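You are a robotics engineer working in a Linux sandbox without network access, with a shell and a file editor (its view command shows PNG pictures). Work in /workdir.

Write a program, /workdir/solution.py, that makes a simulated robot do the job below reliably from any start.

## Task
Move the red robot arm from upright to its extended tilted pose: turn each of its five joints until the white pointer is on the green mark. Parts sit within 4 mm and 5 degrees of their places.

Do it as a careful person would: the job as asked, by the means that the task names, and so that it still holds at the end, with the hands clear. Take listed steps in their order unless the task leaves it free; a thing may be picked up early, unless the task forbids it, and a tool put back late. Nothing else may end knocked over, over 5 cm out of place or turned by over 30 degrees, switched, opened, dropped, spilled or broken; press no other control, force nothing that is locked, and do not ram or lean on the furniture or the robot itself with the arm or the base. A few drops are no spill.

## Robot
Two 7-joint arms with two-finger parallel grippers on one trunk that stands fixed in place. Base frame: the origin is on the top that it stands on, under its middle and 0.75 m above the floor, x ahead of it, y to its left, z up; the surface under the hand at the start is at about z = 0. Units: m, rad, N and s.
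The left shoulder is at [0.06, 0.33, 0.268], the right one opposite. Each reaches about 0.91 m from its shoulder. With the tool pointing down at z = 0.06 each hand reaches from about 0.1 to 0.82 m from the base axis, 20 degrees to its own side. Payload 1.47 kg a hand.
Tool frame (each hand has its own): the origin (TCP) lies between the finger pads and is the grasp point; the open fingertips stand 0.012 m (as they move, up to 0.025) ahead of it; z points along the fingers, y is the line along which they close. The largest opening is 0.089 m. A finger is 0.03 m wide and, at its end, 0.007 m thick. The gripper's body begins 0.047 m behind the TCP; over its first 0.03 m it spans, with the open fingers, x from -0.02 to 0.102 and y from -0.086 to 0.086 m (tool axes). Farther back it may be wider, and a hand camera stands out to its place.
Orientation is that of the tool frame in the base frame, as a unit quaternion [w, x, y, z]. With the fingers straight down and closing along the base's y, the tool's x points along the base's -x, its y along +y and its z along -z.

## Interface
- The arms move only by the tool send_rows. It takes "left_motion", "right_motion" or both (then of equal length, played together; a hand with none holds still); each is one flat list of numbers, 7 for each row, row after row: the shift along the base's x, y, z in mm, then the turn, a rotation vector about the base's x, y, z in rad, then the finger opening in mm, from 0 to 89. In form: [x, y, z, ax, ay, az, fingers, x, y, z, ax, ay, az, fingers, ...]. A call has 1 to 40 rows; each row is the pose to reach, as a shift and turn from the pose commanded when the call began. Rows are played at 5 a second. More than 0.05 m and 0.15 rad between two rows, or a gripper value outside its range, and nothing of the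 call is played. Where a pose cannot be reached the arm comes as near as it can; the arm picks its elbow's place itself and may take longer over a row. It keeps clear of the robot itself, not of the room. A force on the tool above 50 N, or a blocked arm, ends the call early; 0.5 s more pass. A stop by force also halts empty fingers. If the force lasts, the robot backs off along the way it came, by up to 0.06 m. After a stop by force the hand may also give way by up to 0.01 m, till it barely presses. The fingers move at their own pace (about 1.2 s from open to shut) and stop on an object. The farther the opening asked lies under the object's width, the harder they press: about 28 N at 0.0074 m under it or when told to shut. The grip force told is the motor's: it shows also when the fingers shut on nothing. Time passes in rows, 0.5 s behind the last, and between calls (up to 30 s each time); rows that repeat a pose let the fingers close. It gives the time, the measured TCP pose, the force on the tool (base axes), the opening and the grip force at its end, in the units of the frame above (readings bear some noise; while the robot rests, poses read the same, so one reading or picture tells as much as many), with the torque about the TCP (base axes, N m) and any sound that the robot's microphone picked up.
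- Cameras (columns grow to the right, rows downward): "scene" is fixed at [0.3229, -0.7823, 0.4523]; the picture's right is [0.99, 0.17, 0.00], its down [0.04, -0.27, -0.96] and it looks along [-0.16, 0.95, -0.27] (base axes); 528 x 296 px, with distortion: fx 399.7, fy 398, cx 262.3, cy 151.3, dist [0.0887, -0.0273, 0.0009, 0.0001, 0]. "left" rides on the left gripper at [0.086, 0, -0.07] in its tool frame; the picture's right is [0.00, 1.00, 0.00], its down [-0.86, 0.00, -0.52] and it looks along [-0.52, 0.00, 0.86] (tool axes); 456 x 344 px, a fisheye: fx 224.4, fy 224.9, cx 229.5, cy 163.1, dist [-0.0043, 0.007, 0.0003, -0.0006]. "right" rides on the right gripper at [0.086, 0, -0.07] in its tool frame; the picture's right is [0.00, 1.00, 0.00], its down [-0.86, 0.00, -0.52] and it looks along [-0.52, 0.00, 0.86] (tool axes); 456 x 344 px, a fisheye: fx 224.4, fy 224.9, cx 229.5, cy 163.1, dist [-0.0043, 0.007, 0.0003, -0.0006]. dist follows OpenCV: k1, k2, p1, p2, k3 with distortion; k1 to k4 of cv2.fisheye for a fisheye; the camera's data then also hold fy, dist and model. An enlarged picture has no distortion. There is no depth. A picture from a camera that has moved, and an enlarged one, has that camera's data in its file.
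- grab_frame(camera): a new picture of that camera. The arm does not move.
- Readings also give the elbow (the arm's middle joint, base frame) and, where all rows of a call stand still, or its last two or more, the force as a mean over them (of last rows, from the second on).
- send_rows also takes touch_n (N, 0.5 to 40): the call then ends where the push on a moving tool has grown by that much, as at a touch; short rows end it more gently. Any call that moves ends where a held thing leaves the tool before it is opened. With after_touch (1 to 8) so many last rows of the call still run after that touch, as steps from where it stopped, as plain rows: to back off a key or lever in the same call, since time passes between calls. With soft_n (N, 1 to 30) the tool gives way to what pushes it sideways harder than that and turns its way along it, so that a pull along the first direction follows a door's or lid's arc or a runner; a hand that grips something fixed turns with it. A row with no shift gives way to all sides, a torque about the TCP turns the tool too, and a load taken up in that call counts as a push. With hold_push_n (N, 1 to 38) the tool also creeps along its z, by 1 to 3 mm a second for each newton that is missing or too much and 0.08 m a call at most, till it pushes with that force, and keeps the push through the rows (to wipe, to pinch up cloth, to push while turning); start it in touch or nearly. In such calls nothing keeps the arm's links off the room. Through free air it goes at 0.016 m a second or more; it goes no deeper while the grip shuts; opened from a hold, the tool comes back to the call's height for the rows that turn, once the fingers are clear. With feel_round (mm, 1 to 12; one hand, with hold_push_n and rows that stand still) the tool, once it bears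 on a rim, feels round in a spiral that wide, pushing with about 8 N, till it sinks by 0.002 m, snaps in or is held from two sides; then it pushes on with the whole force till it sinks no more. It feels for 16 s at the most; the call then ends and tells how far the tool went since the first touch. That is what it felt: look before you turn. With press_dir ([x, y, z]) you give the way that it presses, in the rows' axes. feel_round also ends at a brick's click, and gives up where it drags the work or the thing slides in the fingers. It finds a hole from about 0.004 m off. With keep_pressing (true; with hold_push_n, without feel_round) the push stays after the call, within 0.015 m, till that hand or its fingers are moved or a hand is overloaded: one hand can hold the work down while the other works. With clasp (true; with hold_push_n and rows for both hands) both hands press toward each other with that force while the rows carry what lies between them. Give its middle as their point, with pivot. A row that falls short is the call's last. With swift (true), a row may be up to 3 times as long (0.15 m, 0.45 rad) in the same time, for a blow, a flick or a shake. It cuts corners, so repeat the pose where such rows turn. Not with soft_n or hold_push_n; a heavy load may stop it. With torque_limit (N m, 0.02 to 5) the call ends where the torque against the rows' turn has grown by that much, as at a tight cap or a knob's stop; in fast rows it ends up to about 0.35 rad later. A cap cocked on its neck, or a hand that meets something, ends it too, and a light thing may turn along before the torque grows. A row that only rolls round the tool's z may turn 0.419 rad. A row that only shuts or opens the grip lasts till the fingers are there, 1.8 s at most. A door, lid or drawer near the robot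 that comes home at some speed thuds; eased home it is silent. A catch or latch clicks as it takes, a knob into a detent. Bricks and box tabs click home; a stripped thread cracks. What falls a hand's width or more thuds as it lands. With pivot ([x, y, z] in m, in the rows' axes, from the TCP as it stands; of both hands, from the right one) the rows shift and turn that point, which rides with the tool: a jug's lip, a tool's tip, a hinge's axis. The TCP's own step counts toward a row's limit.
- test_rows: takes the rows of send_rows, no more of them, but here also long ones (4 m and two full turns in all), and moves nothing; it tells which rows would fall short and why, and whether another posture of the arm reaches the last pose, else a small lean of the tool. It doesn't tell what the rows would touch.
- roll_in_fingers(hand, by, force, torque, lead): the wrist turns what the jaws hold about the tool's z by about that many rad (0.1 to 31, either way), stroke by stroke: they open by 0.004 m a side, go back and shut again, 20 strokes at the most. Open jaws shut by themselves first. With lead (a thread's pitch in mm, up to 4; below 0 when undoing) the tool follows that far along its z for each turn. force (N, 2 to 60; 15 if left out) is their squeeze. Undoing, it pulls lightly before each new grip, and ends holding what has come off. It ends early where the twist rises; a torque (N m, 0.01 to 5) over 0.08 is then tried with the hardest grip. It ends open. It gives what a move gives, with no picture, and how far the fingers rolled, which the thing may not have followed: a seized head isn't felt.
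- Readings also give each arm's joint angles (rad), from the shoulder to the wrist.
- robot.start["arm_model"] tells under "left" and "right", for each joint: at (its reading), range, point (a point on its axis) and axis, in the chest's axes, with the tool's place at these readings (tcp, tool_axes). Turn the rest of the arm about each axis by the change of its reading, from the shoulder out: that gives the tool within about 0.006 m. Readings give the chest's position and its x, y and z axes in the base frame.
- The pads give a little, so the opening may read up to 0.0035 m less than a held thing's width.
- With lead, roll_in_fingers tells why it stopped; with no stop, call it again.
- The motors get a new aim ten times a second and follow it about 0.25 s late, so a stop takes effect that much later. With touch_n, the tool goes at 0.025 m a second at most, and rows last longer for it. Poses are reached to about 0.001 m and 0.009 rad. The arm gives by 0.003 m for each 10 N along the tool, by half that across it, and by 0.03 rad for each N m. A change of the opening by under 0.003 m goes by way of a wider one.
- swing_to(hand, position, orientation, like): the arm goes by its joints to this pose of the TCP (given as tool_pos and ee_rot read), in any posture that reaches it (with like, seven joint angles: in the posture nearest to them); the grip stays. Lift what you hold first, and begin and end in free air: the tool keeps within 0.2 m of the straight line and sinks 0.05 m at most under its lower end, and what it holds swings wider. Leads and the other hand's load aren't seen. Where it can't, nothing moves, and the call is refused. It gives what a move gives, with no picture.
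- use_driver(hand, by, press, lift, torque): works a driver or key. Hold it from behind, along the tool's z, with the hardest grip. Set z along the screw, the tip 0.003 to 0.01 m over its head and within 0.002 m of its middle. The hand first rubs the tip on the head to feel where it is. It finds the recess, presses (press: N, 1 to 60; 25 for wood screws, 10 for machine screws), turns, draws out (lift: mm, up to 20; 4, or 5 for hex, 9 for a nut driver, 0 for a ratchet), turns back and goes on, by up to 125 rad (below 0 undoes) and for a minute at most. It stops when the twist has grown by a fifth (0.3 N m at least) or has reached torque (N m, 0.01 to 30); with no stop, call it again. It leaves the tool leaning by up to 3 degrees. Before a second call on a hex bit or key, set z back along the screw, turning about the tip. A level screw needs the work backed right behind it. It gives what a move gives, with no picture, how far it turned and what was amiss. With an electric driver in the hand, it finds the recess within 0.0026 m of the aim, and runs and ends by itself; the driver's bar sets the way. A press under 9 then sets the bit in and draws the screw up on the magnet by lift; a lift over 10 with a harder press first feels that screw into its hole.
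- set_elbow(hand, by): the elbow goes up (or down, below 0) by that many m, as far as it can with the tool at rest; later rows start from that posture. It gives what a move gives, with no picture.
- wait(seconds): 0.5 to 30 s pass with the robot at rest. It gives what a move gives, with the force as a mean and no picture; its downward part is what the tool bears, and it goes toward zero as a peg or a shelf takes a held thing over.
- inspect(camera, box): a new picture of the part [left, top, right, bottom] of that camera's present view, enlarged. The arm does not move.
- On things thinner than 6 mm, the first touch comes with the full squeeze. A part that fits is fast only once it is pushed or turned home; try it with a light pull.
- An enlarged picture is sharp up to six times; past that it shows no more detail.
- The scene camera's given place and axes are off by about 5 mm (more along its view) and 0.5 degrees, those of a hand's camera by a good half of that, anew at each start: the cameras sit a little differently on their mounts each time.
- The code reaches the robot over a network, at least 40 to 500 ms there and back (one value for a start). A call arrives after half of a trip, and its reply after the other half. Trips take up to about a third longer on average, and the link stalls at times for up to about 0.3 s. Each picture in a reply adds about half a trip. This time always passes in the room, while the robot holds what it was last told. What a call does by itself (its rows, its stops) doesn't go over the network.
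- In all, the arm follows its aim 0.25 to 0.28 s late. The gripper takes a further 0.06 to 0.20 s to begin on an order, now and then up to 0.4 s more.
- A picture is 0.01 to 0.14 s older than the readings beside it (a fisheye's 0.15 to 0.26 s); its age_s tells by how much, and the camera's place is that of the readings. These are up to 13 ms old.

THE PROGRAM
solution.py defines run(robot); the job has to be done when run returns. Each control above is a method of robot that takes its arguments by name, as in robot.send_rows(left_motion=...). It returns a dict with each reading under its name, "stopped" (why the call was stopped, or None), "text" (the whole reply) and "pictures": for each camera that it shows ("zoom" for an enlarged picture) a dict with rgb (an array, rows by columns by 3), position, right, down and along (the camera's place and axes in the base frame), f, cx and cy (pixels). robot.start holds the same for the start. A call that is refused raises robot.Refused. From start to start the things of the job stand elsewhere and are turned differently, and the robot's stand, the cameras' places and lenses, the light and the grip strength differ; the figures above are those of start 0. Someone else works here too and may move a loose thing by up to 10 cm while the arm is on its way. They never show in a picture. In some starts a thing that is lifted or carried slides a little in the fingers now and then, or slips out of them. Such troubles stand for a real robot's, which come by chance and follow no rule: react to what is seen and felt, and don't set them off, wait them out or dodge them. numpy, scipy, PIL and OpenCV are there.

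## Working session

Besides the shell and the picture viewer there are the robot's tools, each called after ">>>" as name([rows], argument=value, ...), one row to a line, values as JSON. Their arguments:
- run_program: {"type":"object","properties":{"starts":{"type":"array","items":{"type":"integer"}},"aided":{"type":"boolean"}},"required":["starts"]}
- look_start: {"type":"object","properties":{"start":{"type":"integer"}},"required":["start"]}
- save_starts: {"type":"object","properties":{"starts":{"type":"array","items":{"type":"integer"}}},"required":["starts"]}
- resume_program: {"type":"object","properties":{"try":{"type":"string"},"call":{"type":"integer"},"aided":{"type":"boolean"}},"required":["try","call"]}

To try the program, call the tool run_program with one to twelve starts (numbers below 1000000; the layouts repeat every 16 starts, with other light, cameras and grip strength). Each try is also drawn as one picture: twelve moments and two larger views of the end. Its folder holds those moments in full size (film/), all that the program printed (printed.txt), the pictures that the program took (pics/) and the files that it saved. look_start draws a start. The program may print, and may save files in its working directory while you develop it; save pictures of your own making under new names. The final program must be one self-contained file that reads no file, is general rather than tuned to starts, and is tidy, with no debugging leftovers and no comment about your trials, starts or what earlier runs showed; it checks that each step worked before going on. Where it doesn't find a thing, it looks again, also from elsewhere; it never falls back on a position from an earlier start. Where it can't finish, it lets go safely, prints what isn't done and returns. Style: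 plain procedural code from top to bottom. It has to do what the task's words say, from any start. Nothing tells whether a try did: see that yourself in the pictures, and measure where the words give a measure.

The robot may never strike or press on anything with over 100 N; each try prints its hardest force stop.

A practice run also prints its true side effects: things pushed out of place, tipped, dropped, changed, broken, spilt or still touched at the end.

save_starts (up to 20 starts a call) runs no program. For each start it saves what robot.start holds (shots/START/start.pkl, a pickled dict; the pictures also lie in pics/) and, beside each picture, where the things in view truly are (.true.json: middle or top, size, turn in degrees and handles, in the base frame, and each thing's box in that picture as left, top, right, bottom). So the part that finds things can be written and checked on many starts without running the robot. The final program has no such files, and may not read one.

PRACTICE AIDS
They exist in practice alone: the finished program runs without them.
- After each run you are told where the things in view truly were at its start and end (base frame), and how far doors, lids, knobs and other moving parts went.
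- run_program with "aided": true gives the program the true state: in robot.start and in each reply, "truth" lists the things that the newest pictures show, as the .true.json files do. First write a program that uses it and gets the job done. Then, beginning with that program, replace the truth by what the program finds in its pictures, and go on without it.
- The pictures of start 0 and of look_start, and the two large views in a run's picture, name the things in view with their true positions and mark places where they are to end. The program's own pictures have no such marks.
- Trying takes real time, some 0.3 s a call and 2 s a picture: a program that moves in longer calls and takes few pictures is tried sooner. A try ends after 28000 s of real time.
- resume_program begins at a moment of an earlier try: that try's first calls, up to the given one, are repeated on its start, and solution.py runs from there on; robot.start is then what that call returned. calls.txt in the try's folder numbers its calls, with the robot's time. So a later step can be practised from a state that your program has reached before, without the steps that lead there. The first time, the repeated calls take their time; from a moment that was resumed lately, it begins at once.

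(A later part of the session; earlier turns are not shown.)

>>> run_program(starts=[1600,1601,1602,1603,1604,1605,1606,1607])

```text
start 1600: the program ran to its end; ended at 319 s after 170 calls; force stops 0; side effects: none; picture: runs/022_start1600/film.png
truly, at the start (base frame, m): robot arm middle [0.203, -0.025, 0.051], turned 93.0 degrees; gripper middle [0.338, -0.147, 0.27], turned to -0.0 degrees (shut -30.0, open 150.0); wrist middle [0.303, -0.114, 0.27], turned to -0.1 degrees (shut -90.0, open 60.0); forearm middle [0.259, -0.045, 0.271], turned to -0.4 degrees (shut -30.0, open 80.0); upper door latch middle [0.429, -0.365, 0.184], turned to 0.0 degrees (shut 0.0, open 90.0); upper arm middle [0.202, -0.026, 0.21], turned to -0.0 degrees (shut -70.0, open 25.0); monitor middle [0.624, 0.027, 0.347], turned to 0.0 degrees (shut -12.0, open 12.0); arm turret middle [0.19, -0.04, 0.121], turned to 45.0 degrees (shut -100.0, open 100.0); function key middle [0.471, 0.147, 0.03], slid to -0.0 (shut 0.0, open 0.004); alt key middle [0.471, 0.123, 0.03], slid to -0.0 (shut 0.0, open 0.004); ctrl key middle [0.471, 0.171, 0.03], slid to -0.0 (shut 0.0, open 0.004); letter z key middle [0.49, 0.13, 0.032], slid to -0.0 (shut 0.0, open 0.004); shift key middle [0.49, 0.161, 0.032], slid to -0.0 (shut 0.0, open 0.004); letter x key middle [0.49, 0.111, 0.032], slid to -0.0 (shut 0.0, open 0.004); letter c key middle [0.49, 0.092, 0.032], slid to -0.0 (shut 0.0, open 0.004); letter a key middle [0.509, 0.14, 0.033], slid to -0.0 (shut 0.0, open 0.004)
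truly, at the end (base frame, m): robot arm middle [0.203, -0.025, 0.051], turned 93.0 degrees; wrist middle [0.212, -0.225, 0.271], turned to -54.2 degrees (shut -90.0, open 60.0); gripper middle [0.212, -0.263, 0.241], turned to 90.8 degrees (shut -30.0, open 150.0); forearm middle [0.231, -0.152, 0.262], turned to 50.1 degrees (shut -30.0, open 80.0); upper door latch middle [0.429, -0.365, 0.184], turned to 0.0 degrees (shut 0.0, open 90.0); upper arm middle [0.204, -0.065, 0.198], turned to -34.7 degrees (shut -70.0, open 25.0)
truly, parts that move: gripper turns from -30 (shut) to 150 (open) degrees: -0 at the start, -0 to 90.9 on the way, 90.8 at the end; wrist turns from -90 (shut) to 60 (open) degrees: -0.1 at the start, -54.2 to 1 on the way, -54.2 at the end; forearm turns from -30 (shut) to 80 (open) degrees: -0.4 at the start, -1 to 50.1 on the way, 50.1 at the end; upper door latch turns from 0 (shut) to 90 (open) degrees: 0 at the start, 0 to 0 on the way, 0 at the end; upper arm turns from -70 (shut) to 25 (open) degrees: -0 at the start, -34.7 to -0 on the way, -34.7 at the end; monitor turns from -12 (shut) to 12 (open) degrees: 0 at the start, 0 to 0 on the way, 0 at the end; arm turret turns from -100 (shut) to 100 (open) degrees: 45 at the start, -1.2 to 45 on the way, -1 at the end; function key slides from 0 (shut) to 4 (open) mm: -0 at the start, -0 to -0 on the way, -0 at the end
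The turret is on its mark, 1.1 degrees from the middle.
The shoulder is on its mark, 0.3 degrees from the middle.
The elbow is on its mark, 0.7 degrees from the middle.
The wrist is on its mark, 0.3 degrees from the middle.
The claw roll is on its mark, 1.0 degrees from the middle.

start 1601: the program ran to its end; ended at 469 s after 233 calls; force stops 0; side effects: none; picture: runs/022_start1601/film.png
truly, at the start (base frame, m): robot arm middle [0.24, 0.019, 0.051], turned 165.0 degrees; gripper middle [0.397, 0.111, 0.27], turned to -0.0 degrees (shut -30.0, open 150.0); wrist middle [0.354, 0.088, 0.27], turned to -0.1 degrees (shut -90.0, open 60.0); forearm middle [0.276, 0.067, 0.271], turned to -0.4 degrees (shut -30.0, open 80.0); upper arm middle [0.24, 0.018, 0.21], turned to -0.0 degrees (shut -70.0, open 25.0); arm turret middle [0.249, 0.003, 0.121], turned to 45.0 degrees (shut -100.0, open 100.0); monitor middle [0.624, 0.027, 0.347], turned to 0.0 degrees (shut -12.0, open 12.0); right ctrl key middle [0.472, -0.091, 0.03], slid to -0.0 (shut 0.0, open 0.004); menu key middle [0.472, -0.068, 0.03], slid to -0.0 (shut 0.0, open 0.004); left arrow key middle [0.472, -0.118, 0.03], slid to -0.0 (shut 0.0, open 0.004); upper door latch middle [0.429, -0.365, 0.184], turned to 0.0 degrees (shut 0.0, open 90.0); down arrow key middle [0.472, -0.137, 0.03], slid to -0.0 (shut 0.0, open 0.004); system key middle [0.472, -0.044, 0.03], slid to -0.0 (shut 0.0, open 0.004); right shift key middle [0.491, -0.077, 0.032], slid to -0.0 (shut 0.0, open 0.004); right arrow key middle [0.472, -0.156, 0.03], slid to -0.0 (shut 0.0, open 0.004); right alt key middle [0.472, -0.02, 0.03], slid to -0.0 (shut 0.0, open 0.004)
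truly, at the end (base frame, m): robot arm middle [0.24, 0.019, 0.051], turned 165.0 degrees; upper door latch middle [0.429, -0.365, 0.184], turned to 0.0 degrees (shut 0.0, open 90.0); wrist middle [0.433, -0.031, 0.273], turned to -53.8 degrees (shut -90.0, open 60.0); forearm middle [0.368, 0.008, 0.263], turned to 50.1 degrees (shut -30.0, open 80.0)
truly, parts that move: gripper turns from -30 (shut) to 150 (open) degrees: -0 at the start, -0.4 to 89.8 on the way, 89.8 at the end; wrist turns from -90 (shut) to 60 (open) degrees: -0.1 at the start, -53.8 to -0.1 on the way, -53.8 at the end; forearm turns from -30 (shut) to 80 (open) degrees: -0.4 at the start, -3.4 to 50.1 on the way, 50.1 at the end; upper arm turns from -70 (shut) to 25 (open) degrees: -0 at the start, -34.5 to 0.1 on the way, -34.3 at the end; arm turret turns from -100 (shut) to 100 (open) degrees: 45 at the start, -0.6 to 45.3 on the way, -0.4 at the end; monitor turns from -12 (shut) to 12 (open) degrees: 0 at the start, 0 to 0 on the way, 0 at the end; right ctrl key slides from 0 (shut) to 4 (open) mm: -0 at the start, -0 to -0 on the way, -0 at the end; menu key slides from 0 (shut) to 4 (open) mm: -0 at the start, -0 to -0 on the way, -0 at the end
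The turret is on its mark, 0.2 degrees from the middle.
The shoulder is on its mark, 0.5 degrees from the middle.
The elbow is on its mark, 0.2 degrees from the middle.
The wrist is on its mark, 0.7 degrees from the middle.
The claw roll is on its mark, 0.2 degrees from the middle.

start 1602: the program ran to its end; ended at 316 s after 167 calls; force stops 0; side effects: none; picture: runs/022_start1602/film.png
truly, at the start (base frame, m): robot arm middle [0.253, 0.104, 0.051], turned 86.0 degrees; gripper middle [0.371, -0.034, 0.27], turned to -0.0 degrees (shut -30.0, open 150.0); wrist middle [0.34, 0.004, 0.27], turned to -0.1 degrees (shut -90.0, open 60.0); monitor middle [0.574, 0.077, 0.347], turned to 0.0 degrees (shut -12.0, open 12.0); forearm middle [0.306, 0.078, 0.271], turned to -0.4 degrees (shut -30.0, open 80.0); backslash key middle [0.479, -0.039, 0.035], slid to -0.0 (shut 0.0, open 0.004); backspace key middle [0.498, -0.034, 0.036], slid to -0.0 (shut 0.0, open 0.004); enter key middle [0.46, -0.032, 0.033], slid to -0.0 (shut 0.0, open 0.004); close bracket key middle [0.479, -0.015, 0.034], slid to -0.0 (shut 0.0, open 0.004); delete key middle [0.479, -0.067, 0.034], slid to -0.0 (shut 0.0, open 0.004); insert key middle [0.498, -0.067, 0.036], slid to -0.0 (shut 0.0, open 0.004); equals key middle [0.498, -0.005, 0.036], slid to -0.0 (shut 0.0, open 0.004); right shift key middle [0.441, -0.027, 0.032], slid to -0.0 (shut 0.0, open 0.004); f twelve key middle [0.523, -0.043, 0.038], slid to -0.0 (shut 0.0, open 0.004); f eleven key middle [0.523, -0.024, 0.038], slid to -0.0 (shut 0.0, open 0.004); open bracket key middle [0.479, 0.004, 0.034], slid to -0.0 (shut 0.0, open 0.004)
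truly, at the end (base frame, m): robot arm middle [0.253, 0.104, 0.051], turned 86.0 degrees; upper door latch middle [0.379, -0.315, 0.184], turned to 0.0 degrees (shut 0.0, open 90.0); gripper middle [0.234, -0.133, 0.243], turned to 90.7 degrees (shut -30.0, open 150.0); wrist middle [0.238, -0.095, 0.273], turned to -52.9 degrees (shut -90.0, open 60.0); forearm middle [0.266, -0.024, 0.263], turned to 50.3 degrees (shut -30.0, open 80.0); lamp arm middle [0.642, -0.246, 0.517], turned to 0.0 degrees (shut -10.0, open 30.0); upper arm middle [0.249, 0.066, 0.198], turned to -34.5 degrees (shut -70.0, open 25.0); arm turret middle [0.234, 0.106, 0.121], turned to -0.2 degrees (shut -100.0, open 100.0)
truly, parts that move: gripper turns from -30 (shut) to 150 (open) degrees: -0 at the start, -0.3 to 90.8 on the way, 90.7 at the end; wrist turns from -90 (shut) to 60 (open) degrees: -0.1 at the start, -52.9 to 1.3 on the way, -52.9 at the end; monitor turns from -12 (shut) to 12 (open) degrees: 0 at the start, 0 to 0 on the way, 0 at the end; forearm turns from -30 (shut) to 80 (open) degrees: -0.4 at the start, -2.3 to 50.3 on the way, 50.3 at the end; backslash key slides from 0 (shut) to 4 (open) mm: -0 at the start, -0 to -0 on the way, -0 at the end; backspace key slides from 0 (shut) to 4 (open) mm: -0 at the start, -0 to -0 on the way, -0 at the end; enter key slides from 0 (shut) to 4 (open) mm: -0 at the start, -0 to -0 on the way, -0 at the end; close bracket key slides from 0 (shut) to 4 (open) mm: -0 at the start, -0 to -0 on the way, -0 at the end
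The turret is on its mark, 0.1 degrees from the middle.
The shoulder is on its mark, 0.0 degrees from the middle.
The elbow is on its mark, 0.2 degrees from the middle.
The wrist is on its mark, 1.1 degrees from the middle.
The claw roll is on its mark, 0.8 degrees from the middle.

start 1603: the program ran to its end; ended at 278 s after 186 calls; force stops 0; side effects: none; picture: runs/022_start1603/film.png
truly, at the start (base frame, m): robot arm middle [0.213, 0.09, 0.051], turned -138.0 degrees; gripper middle [0.224, 0.271, 0.27], turned to -0.0 degrees (shut -30.0, open 150.0); wrist middle [0.22, 0.223, 0.27], turned to -0.1 degrees (shut -90.0, open 60.0); monitor middle [0.624, 0.127, 0.347], turned to 0.0 degrees (shut -12.0, open 12.0); forearm middle [0.194, 0.146, 0.271], turned to -0.4 degrees (shut -30.0, open 80.0); upper door latch middle [0.429, -0.265, 0.184], turned to 0.0 degrees (shut 0.0, open 90.0); upper arm middle [0.214, 0.09, 0.21], turned to -0.0 degrees (shut -70.0, open 25.0); down arrow key middle [0.472, -0.037, 0.03], slid to -0.0 (shut 0.0, open 0.004); up arrow key middle [0.491, -0.037, 0.032], slid to -0.0 (shut 0.0, open 0.004); right arrow key middle [0.472, -0.056, 0.03], slid to -0.0 (shut 0.0, open 0.004); left arrow key middle [0.472, -0.018, 0.03], slid to -0.0 (shut 0.0, open 0.004); end key middle [0.529, -0.036, 0.034], slid to -0.0 (shut 0.0, open 0.004); page down key middle [0.529, -0.055, 0.034], slid to -0.0 (shut 0.0, open 0.004); delete key middle [0.529, -0.017, 0.034], slid to -0.0 (shut 0.0, open 0.004); right ctrl key middle [0.472, 0.009, 0.03], slid to -0.0 (shut 0.0, open 0.004); home key middle [0.548, -0.036, 0.036], slid to -0.0 (shut 0.0, open 0.004)
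truly, at the end (base frame, m): robot arm middle [0.213, 0.09, 0.051], turned -138.0 degrees; wrist middle [0.365, 0.218, 0.275], turned to -55.0 degrees (shut -90.0, open 60.0); forearm middle [0.295, 0.188, 0.265], turned to 50.9 degrees (shut -30.0, open 80.0); gripper middle [0.395, 0.241, 0.245], turned to 91.1 degrees (shut -30.0, open 150.0); upper door latch middle [0.429, -0.265, 0.184], turned to 0.0 degrees (shut 0.0, open 90.0); upper arm middle [0.243, 0.114, 0.198], turned to -34.1 degrees (shut -70.0, open 25.0); lamp head middle [0.434, -0.098, 0.678], turned to 0.0 degrees (shut -25.0, open 25.0)
truly, parts that move: gripper turns from -30 (shut) to 150 (open) degrees: -0 at the start, -0 to 91.1 on the way, 91.1 at the end; wrist turns from -90 (shut) to 60 (open) degrees: -0.1 at the start, -55 to 2.6 on the way, -55 at the end; monitor turns from -12 (shut) to 12 (open) degrees: 0 at the start, 0 to 0 on the way, 0 at the end; forearm turns from -30 (shut) to 80 (open) degrees: -0.4 at the start, -1.9 to 50.9 on the way, 50.9 at the end; upper door latch turns from 0 (shut) to 90 (open) degrees: 0 at the start, 0 to 0 on the way, 0 at the end; upper arm turns from -70 (shut) to 25 (open) degrees: -0 at the start, -34.3 to -0 on the way, -34.1 at the end; down arrow key slides from 0 (shut) to 4 (open) mm: -0 at the start, -0 to -0 on the way, -0 at the end; up arrow key slides from 0 (shut) to 4 (open) mm: -0 at the start, -0 to -0 on the way, -0 at the end
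The turret is on its mark, 1.5 degrees from the middle.
The shoulder is on its mark, 0.9 degrees from the middle.
The elbow is on its mark, 0.3 degrees from the middle.
The wrist is on its mark, 0.2 degrees from the middle.
The claw roll is on its mark, 0.4 degrees from the middle.

start 1604: the program ran to its end; ended at 386 s after 224 calls; force stops 0; side effects: none; picture: runs/022_start1604/film.png
truly, at the start (base frame, m): robot arm middle [0.227, 0.045, 0.05], turned 10.0 degrees; forearm middle [0.208, -0.014, 0.268], turned to -0.4 degrees (shut -30.0, open 80.0); wrist middle [0.145, -0.066, 0.265], turned to -0.2 degrees (shut -90.0, open 60.0); upper arm middle [0.221, 0.045, 0.209], turned to -0.8 degrees (shut -70.0, open 25.0); gripper middle [0.117, -0.105, 0.263], turned to -0.0 degrees (shut -30.0, open 150.0); arm turret middle [0.21, 0.056, 0.119], turned to 45.7 degrees (shut -100.0, open 100.0); monitor middle [0.624, 0.027, 0.347], turned to 0.0 degrees (shut -12.0, open 12.0); mounting plate middle [0.305, 0.015, 0.008], turned -91.0 degrees; upper door latch middle [0.429, -0.365, 0.184], turned to 0.0 degrees (shut 0.0, open 90.0); system key middle [0.472, -0.044, 0.03], slid to -0.0 (shut 0.0, open 0.004); menu key middle [0.472, -0.068, 0.03], slid to -0.0 (shut 0.0, open 0.004); right alt key middle [0.472, -0.02, 0.03], slid to -0.0 (shut 0.0, open 0.004); ctrl key middle [0.471, 0.171, 0.03], slid to -0.0 (shut 0.0, open 0.004); right ctrl key middle [0.472, -0.091, 0.03], slid to -0.0 (shut 0.0, open 0.004); left arrow key middle [0.472, -0.118, 0.03], slid to -0.0 (shut 0.0, open 0.004); function key middle [0.471, 0.147, 0.03], slid to -0.0 (shut 0.0, open 0.004)
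truly, at the end (base frame, m): robot arm middle [0.237, 0.033, 0.05], turned 18.0 degrees; upper door latch middle [0.429, -0.365, 0.184], turned to 0.0 degrees (shut 0.0, open 90.0); forearm middle [0.118, -0.031, 0.258], turned to 50.1 degrees (shut -30.0, open 80.0)
truly, parts that move: forearm turns from -30 (shut) to 80 (open) degrees: -0.4 at the start, -1.8 to 50.2 on the way, 50.1 at the end; wrist turns from -90 (shut) to 60 (open) degrees: -0.2 at the start, -55.5 to 0.5 on the way, -55.5 at the end; upper arm turns from -70 (shut) to 25 (open) degrees: -0.8 at the start, -35 to -0.8 on the way, -35 at the end; gripper turns from -30 (shut) to 150 (open) degrees: -0 at the start, -1.4 to 90.6 on the way, 90.6 at the end; arm turret turns from -100 (shut) to 100 (open) degrees: 45.7 at the start, 0.3 to 45.7 on the way, 1.3 at the end; monitor turns from -12 (shut) to 12 (open) degrees: 0 at the start, 0 to 0 on the way, 0 at the end; upper door latch turns from 0 (shut) to 90 (open) degrees: 0 at the start, 0 to 0 on the way, 0 at the end; system key slides from 0 (shut) to 4 (open) mm: -0 at the start, -0 to -0 on the way, -0 at the end
The turret is on its mark, 1.7 degrees from the middle.
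The shoulder is on its mark, 0.1 degrees from the middle.
The elbow is on its mark, 0.1 degrees from the middle.
The wrist is on its mark, 0.3 degrees from the middle.
The claw roll is on its mark, 0.7 degrees from the middle.

start 1605: the program ran to its end; ended at 343 s after 228 calls; force stops 0; side effects: none; picture: runs/022_start1605/film.png
truly, at the start (base frame, m): robot arm middle [0.272, 0.004, 0.051], turned 86.0 degrees; gripper middle [0.391, -0.133, 0.27], turned to -0.0 degrees (shut -30.0, open 150.0); wrist middle [0.36, -0.096, 0.27], turned to -0.1 degrees (shut -90.0, open 60.0); forearm middle [0.325, -0.022, 0.271], turned to -0.4 degrees (shut -30.0, open 80.0); upper door latch middle [0.429, -0.365, 0.184], turned to 0.0 degrees (shut 0.0, open 90.0); monitor power button middle [0.602, -0.203, 0.213], slid to -0.0 (shut 0.0, open 0.002); upper arm middle [0.271, 0.003, 0.21], turned to -0.0 degrees (shut -70.0, open 25.0); monitor middle [0.624, 0.027, 0.347], turned to 0.0 degrees (shut -12.0, open 12.0); right arrow key middle [0.472, -0.156, 0.03], slid to -0.0 (shut 0.0, open 0.004); down arrow key middle [0.472, -0.137, 0.03], slid to -0.0 (shut 0.0, open 0.004); up arrow key middle [0.491, -0.137, 0.032], slid to -0.0 (shut 0.0, open 0.004); left arrow key middle [0.472, -0.118, 0.03], slid to -0.0 (shut 0.0, open 0.004); computer side door middle [0.562, -0.372, 0.106], turned to 0.0 degrees (shut 0.0, open 50.0); page down key middle [0.529, -0.155, 0.034], slid to -0.0 (shut 0.0, open 0.004); end key middle [0.529, -0.136, 0.034], slid to -0.0 (shut 0.0, open 0.004); barrel plug middle [0.393, -0.203, 0.005], turned -96.0 degrees
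truly, at the end (base frame, m): robot arm middle [0.272, 0.004, 0.051], turned 86.0 degrees; wrist middle [0.264, -0.194, 0.276], turned to -56.5 degrees (shut -90.0, open 60.0); gripper middle [0.261, -0.231, 0.245], turned to 91.2 degrees (shut -30.0, open 150.0); forearm middle [0.289, -0.122, 0.265], turned to 51.2 degrees (shut -30.0, open 80.0); upper door latch middle [0.429, -0.365, 0.184], turned to 0.0 degrees (shut 0.0, open 90.0); upper arm middle [0.269, -0.034, 0.198], turned to -34.1 degrees (shut -70.0, open 25.0)
truly, parts that move: gripper turns from -30 (shut) to 150 (open) degrees: -0 at the start, -0.4 to 91.2 on the way, 91.2 at the end; wrist turns from -90 (shut) to 60 (open) degrees: -0.1 at the start, -56.5 to 0.5 on the way, -56.5 at the end; forearm turns from -30 (shut) to 80 (open) degrees: -0.4 at the start, -2.1 to 51.2 on the way, 51.2 at the end; upper door latch turns from 0 (shut) to 90 (open) degrees: 0 at the start, 0 to 0 on the way, 0 at the end; monitor power button slides from 0 (shut) to 2 (open) mm: -0 at the start, -0 to -0 on the way, -0 at the end; upper arm turns from -70 (shut) to 25 (open) degrees: -0 at the start, -34.8 to 1 on the way, -34.1 at the end; monitor turns from -12 (shut) to 12 (open) degrees: 0 at the start, 0 to 0 on the way, 0 at the end; right arrow key slides from 0 (shut) to 4 (open) mm: -0 at the start, -0 to -0 on the way, -0 at the end
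The turret is on its mark, 1.3 degrees from the middle.
The shoulder is on its mark, 0.4 degrees from the middle.
The elbow is on its mark, 1.4 degrees from the middle.
The wrist is on its mark, 2.2 degrees from the middle.
The claw roll is on its mark, 2.0 degrees from the middle.

start 1606: the program ran to its end; ended at 316 s after 164 calls; force stops 0; side effects: none; picture: runs/022_start1606/film.png
truly, at the start (base frame, m): robot arm middle [0.221, 0.024, 0.05], turned -171.0 degrees; gripper middle [0.325, 0.17, 0.269], turned to 0.0 degrees (shut -30.0, open 150.0); wrist middle [0.295, 0.132, 0.269], turned to -0.2 degrees (shut -90.0, open 60.0); forearm middle [0.231, 0.082, 0.269], turned to -0.4 degrees (shut -30.0, open 80.0); monitor middle [0.624, -0.073, 0.347], turned to 0.0 degrees (shut -12.0, open 12.0); upper arm middle [0.218, 0.023, 0.208], turned to -0.6 degrees (shut -70.0, open 25.0); arm turret middle [0.234, 0.012, 0.12], turned to 44.4 degrees (shut -100.0, open 100.0); phone middle [0.359, 0.259, 0.004], turned -81.0 degrees; earbud case lid middle [0.514, 0.286, 0.016], turned to -0.0 degrees (shut 0.0, open 100.0); spare plug middle [0.458, 0.29, 0.003], turned -115.0 degrees; earbud case middle [0.497, 0.314, 0.015], turned -148.0 degrees; tissue middle [0.339, 0.27, 0.0]; right alt key middle [0.472, -0.12, 0.03], slid to -0.0 (shut 0.0, open 0.004); system key middle [0.472, -0.144, 0.03], slid to -0.0 (shut 0.0, open 0.004); ctrl key middle [0.471, 0.071, 0.03], slid to -0.0 (shut 0.0, open 0.004); menu key middle [0.472, -0.168, 0.03], slid to -0.0 (shut 0.0, open 0.004)
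truly, at the end (base frame, m): robot arm middle [0.221, 0.024, 0.05], turned -171.0 degrees; upper door latch middle [0.429, -0.465, 0.184], turned to 0.0 degrees (shut 0.0, open 90.0); forearm middle [0.338, 0.067, 0.263], turned to 49.8 degrees (shut -30.0, open 80.0); wrist middle [0.413, 0.058, 0.273], turned to -56.2 degrees (shut -90.0, open 60.0); gripper middle [0.45, 0.062, 0.242], turned to 90.0 degrees (shut -30.0, open 150.0); monitor power button middle [0.602, -0.303, 0.213], slid to -0.0 (shut 0.0, open 0.002); lamp arm middle [0.692, -0.396, 0.517], turned to 0.0 degrees (shut -10.0, open 30.0); upper arm middle [0.256, 0.029, 0.197], turned to -35.0 degrees (shut -70.0, open 25.0)
truly, parts that move: gripper turns from -30 (shut) to 150 (open) degrees: 0 at the start, -0.4 to 90.5 on the way, 90 at the end; wrist turns from -90 (shut) to 60 (open) degrees: -0.2 at the start, -56.2 to -0.1 on the way, -56.2 at the end; forearm turns from -30 (shut) to 80 (open) degrees: -0.4 at the start, -2.4 to 49.8 on the way, 49.8 at the end; monitor turns from -12 (shut) to 12 (open) degrees: 0 at the start, 0 to 0 on the way, 0 at the end; upper arm turns from -70 (shut) to 25 (open) degrees: -0.6 at the start, -35 to -0.6 on the way, -35 at the end; arm turret turns from -100 (shut) to 100 (open) degrees: 44.4 at the start, -0 to 44.6 on the way, 0.8 at the end; earbud case lid turns from 0 (shut) to 100 (open) degrees: -0 at the start, -0 to -0 on the way, -0 at the end; right alt key slides from 0 (shut) to 4 (open) mm: -0 at the start, -0 to -0 on the way, -0 at the end
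The turret is on its mark, 1.0 degrees from the middle.
The shoulder is on its mark, 0.0 degrees from the middle.
The elbow is on its mark, 0.1 degrees from the middle.
The wrist is on its mark, 1.6 degrees from the middle.
The claw roll is on its mark, 0.3 degrees from the middle.

start 1607: the program ran to its end; ended at 336 s after 208 calls; force stops 0; side effects: none; picture: runs/022_start1607/film.png
truly, at the start (base frame, m): robot arm middle [0.195, 0.138, 0.051], turned 73.0 degrees; gripper middle [0.28, -0.023, 0.27], turned to -0.0 degrees (shut -30.0, open 150.0); monitor middle [0.624, 0.127, 0.347], turned to 0.0 degrees (shut -12.0, open 12.0); wrist middle [0.258, 0.02, 0.27], turned to -0.1 degrees (shut -90.0, open 60.0); forearm middle [0.241, 0.1, 0.271], turned to -0.4 degrees (shut -30.0, open 80.0); right ctrl key middle [0.472, 0.009, 0.03], slid to -0.0 (shut 0.0, open 0.004); right shift key middle [0.491, 0.023, 0.032], slid to -0.0 (shut 0.0, open 0.004); left arrow key middle [0.472, -0.018, 0.03], slid to -0.0 (shut 0.0, open 0.004); enter key middle [0.51, 0.018, 0.033], slid to -0.0 (shut 0.0, open 0.004); menu key middle [0.472, 0.032, 0.03], slid to -0.0 (shut 0.0, open 0.004); up arrow key middle [0.491, -0.037, 0.032], slid to -0.0 (shut 0.0, open 0.004); down arrow key middle [0.472, -0.037, 0.03], slid to -0.0 (shut 0.0, open 0.004); backslash key middle [0.529, 0.011, 0.035], slid to -0.0 (shut 0.0, open 0.004); delete key middle [0.529, -0.017, 0.034], slid to -0.0 (shut 0.0, open 0.004); quote key middle [0.51, 0.049, 0.033], slid to -0.0 (shut 0.0, open 0.004); system key middle [0.472, 0.056, 0.03], slid to -0.0 (shut 0.0, open 0.004)
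truly, at the end (base frame, m): robot arm middle [0.195, 0.138, 0.051], turned 73.0 degrees; gripper middle [0.13, -0.089, 0.241], turned to 90.9 degrees (shut -30.0, open 150.0); upper arm middle [0.184, 0.101, 0.198], turned to -33.9 degrees (shut -70.0, open 25.0); wrist middle [0.141, -0.053, 0.272], turned to -55.0 degrees (shut -90.0, open 60.0); arm turret middle [0.177, 0.143, 0.121], turned to 1.1 degrees (shut -100.0, open 100.0); forearm middle [0.182, 0.011, 0.263], turned to 49.1 degrees (shut -30.0, open 80.0)
truly, parts that move: gripper turns from -30 (shut) to 150 (open) degrees: -0 at the start, -0.1 to 91.2 on the way, 90.9 at the end; monitor turns from -12 (shut) to 12 (open) degrees: 0 at the start, 0 to 0 on the way, 0 at the end; wrist turns from -90 (shut) to 60 (open) degrees: -0.1 at the start, -55 to 1.2 on the way, -55 at the end; forearm turns from -30 (shut) to 80 (open) degrees: -0.4 at the start, -1 to 49.1 on the way, 49.1 at the end; right ctrl key slides from 0 (shut) to 4 (open) mm: -0 at the start, -0 to -0 on the way, -0 at the end; right shift key slides from 0 (shut) to 4 (open) mm: -0 at the start, -0 to -0 on the way, -0 at the end; left arrow key slides from 0 (shut) to 4 (open) mm: -0 at the start, -0 to -0 on the way, -0 at the end; enter key slides from 0 (shut) to 4 (open) mm: -0 at the start, -0 to -0 on the way, -0 at the end
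The turret is on its mark, 1.0 degrees from the middle.
The shoulder is on its mark, 1.2 degrees from the middle.
The elbow is on its mark, 0.9 degrees from the middle.
The wrist is on its mark, 0.4 degrees from the middle.
The claw roll is on its mark, 1.5 degrees from the middle.
```

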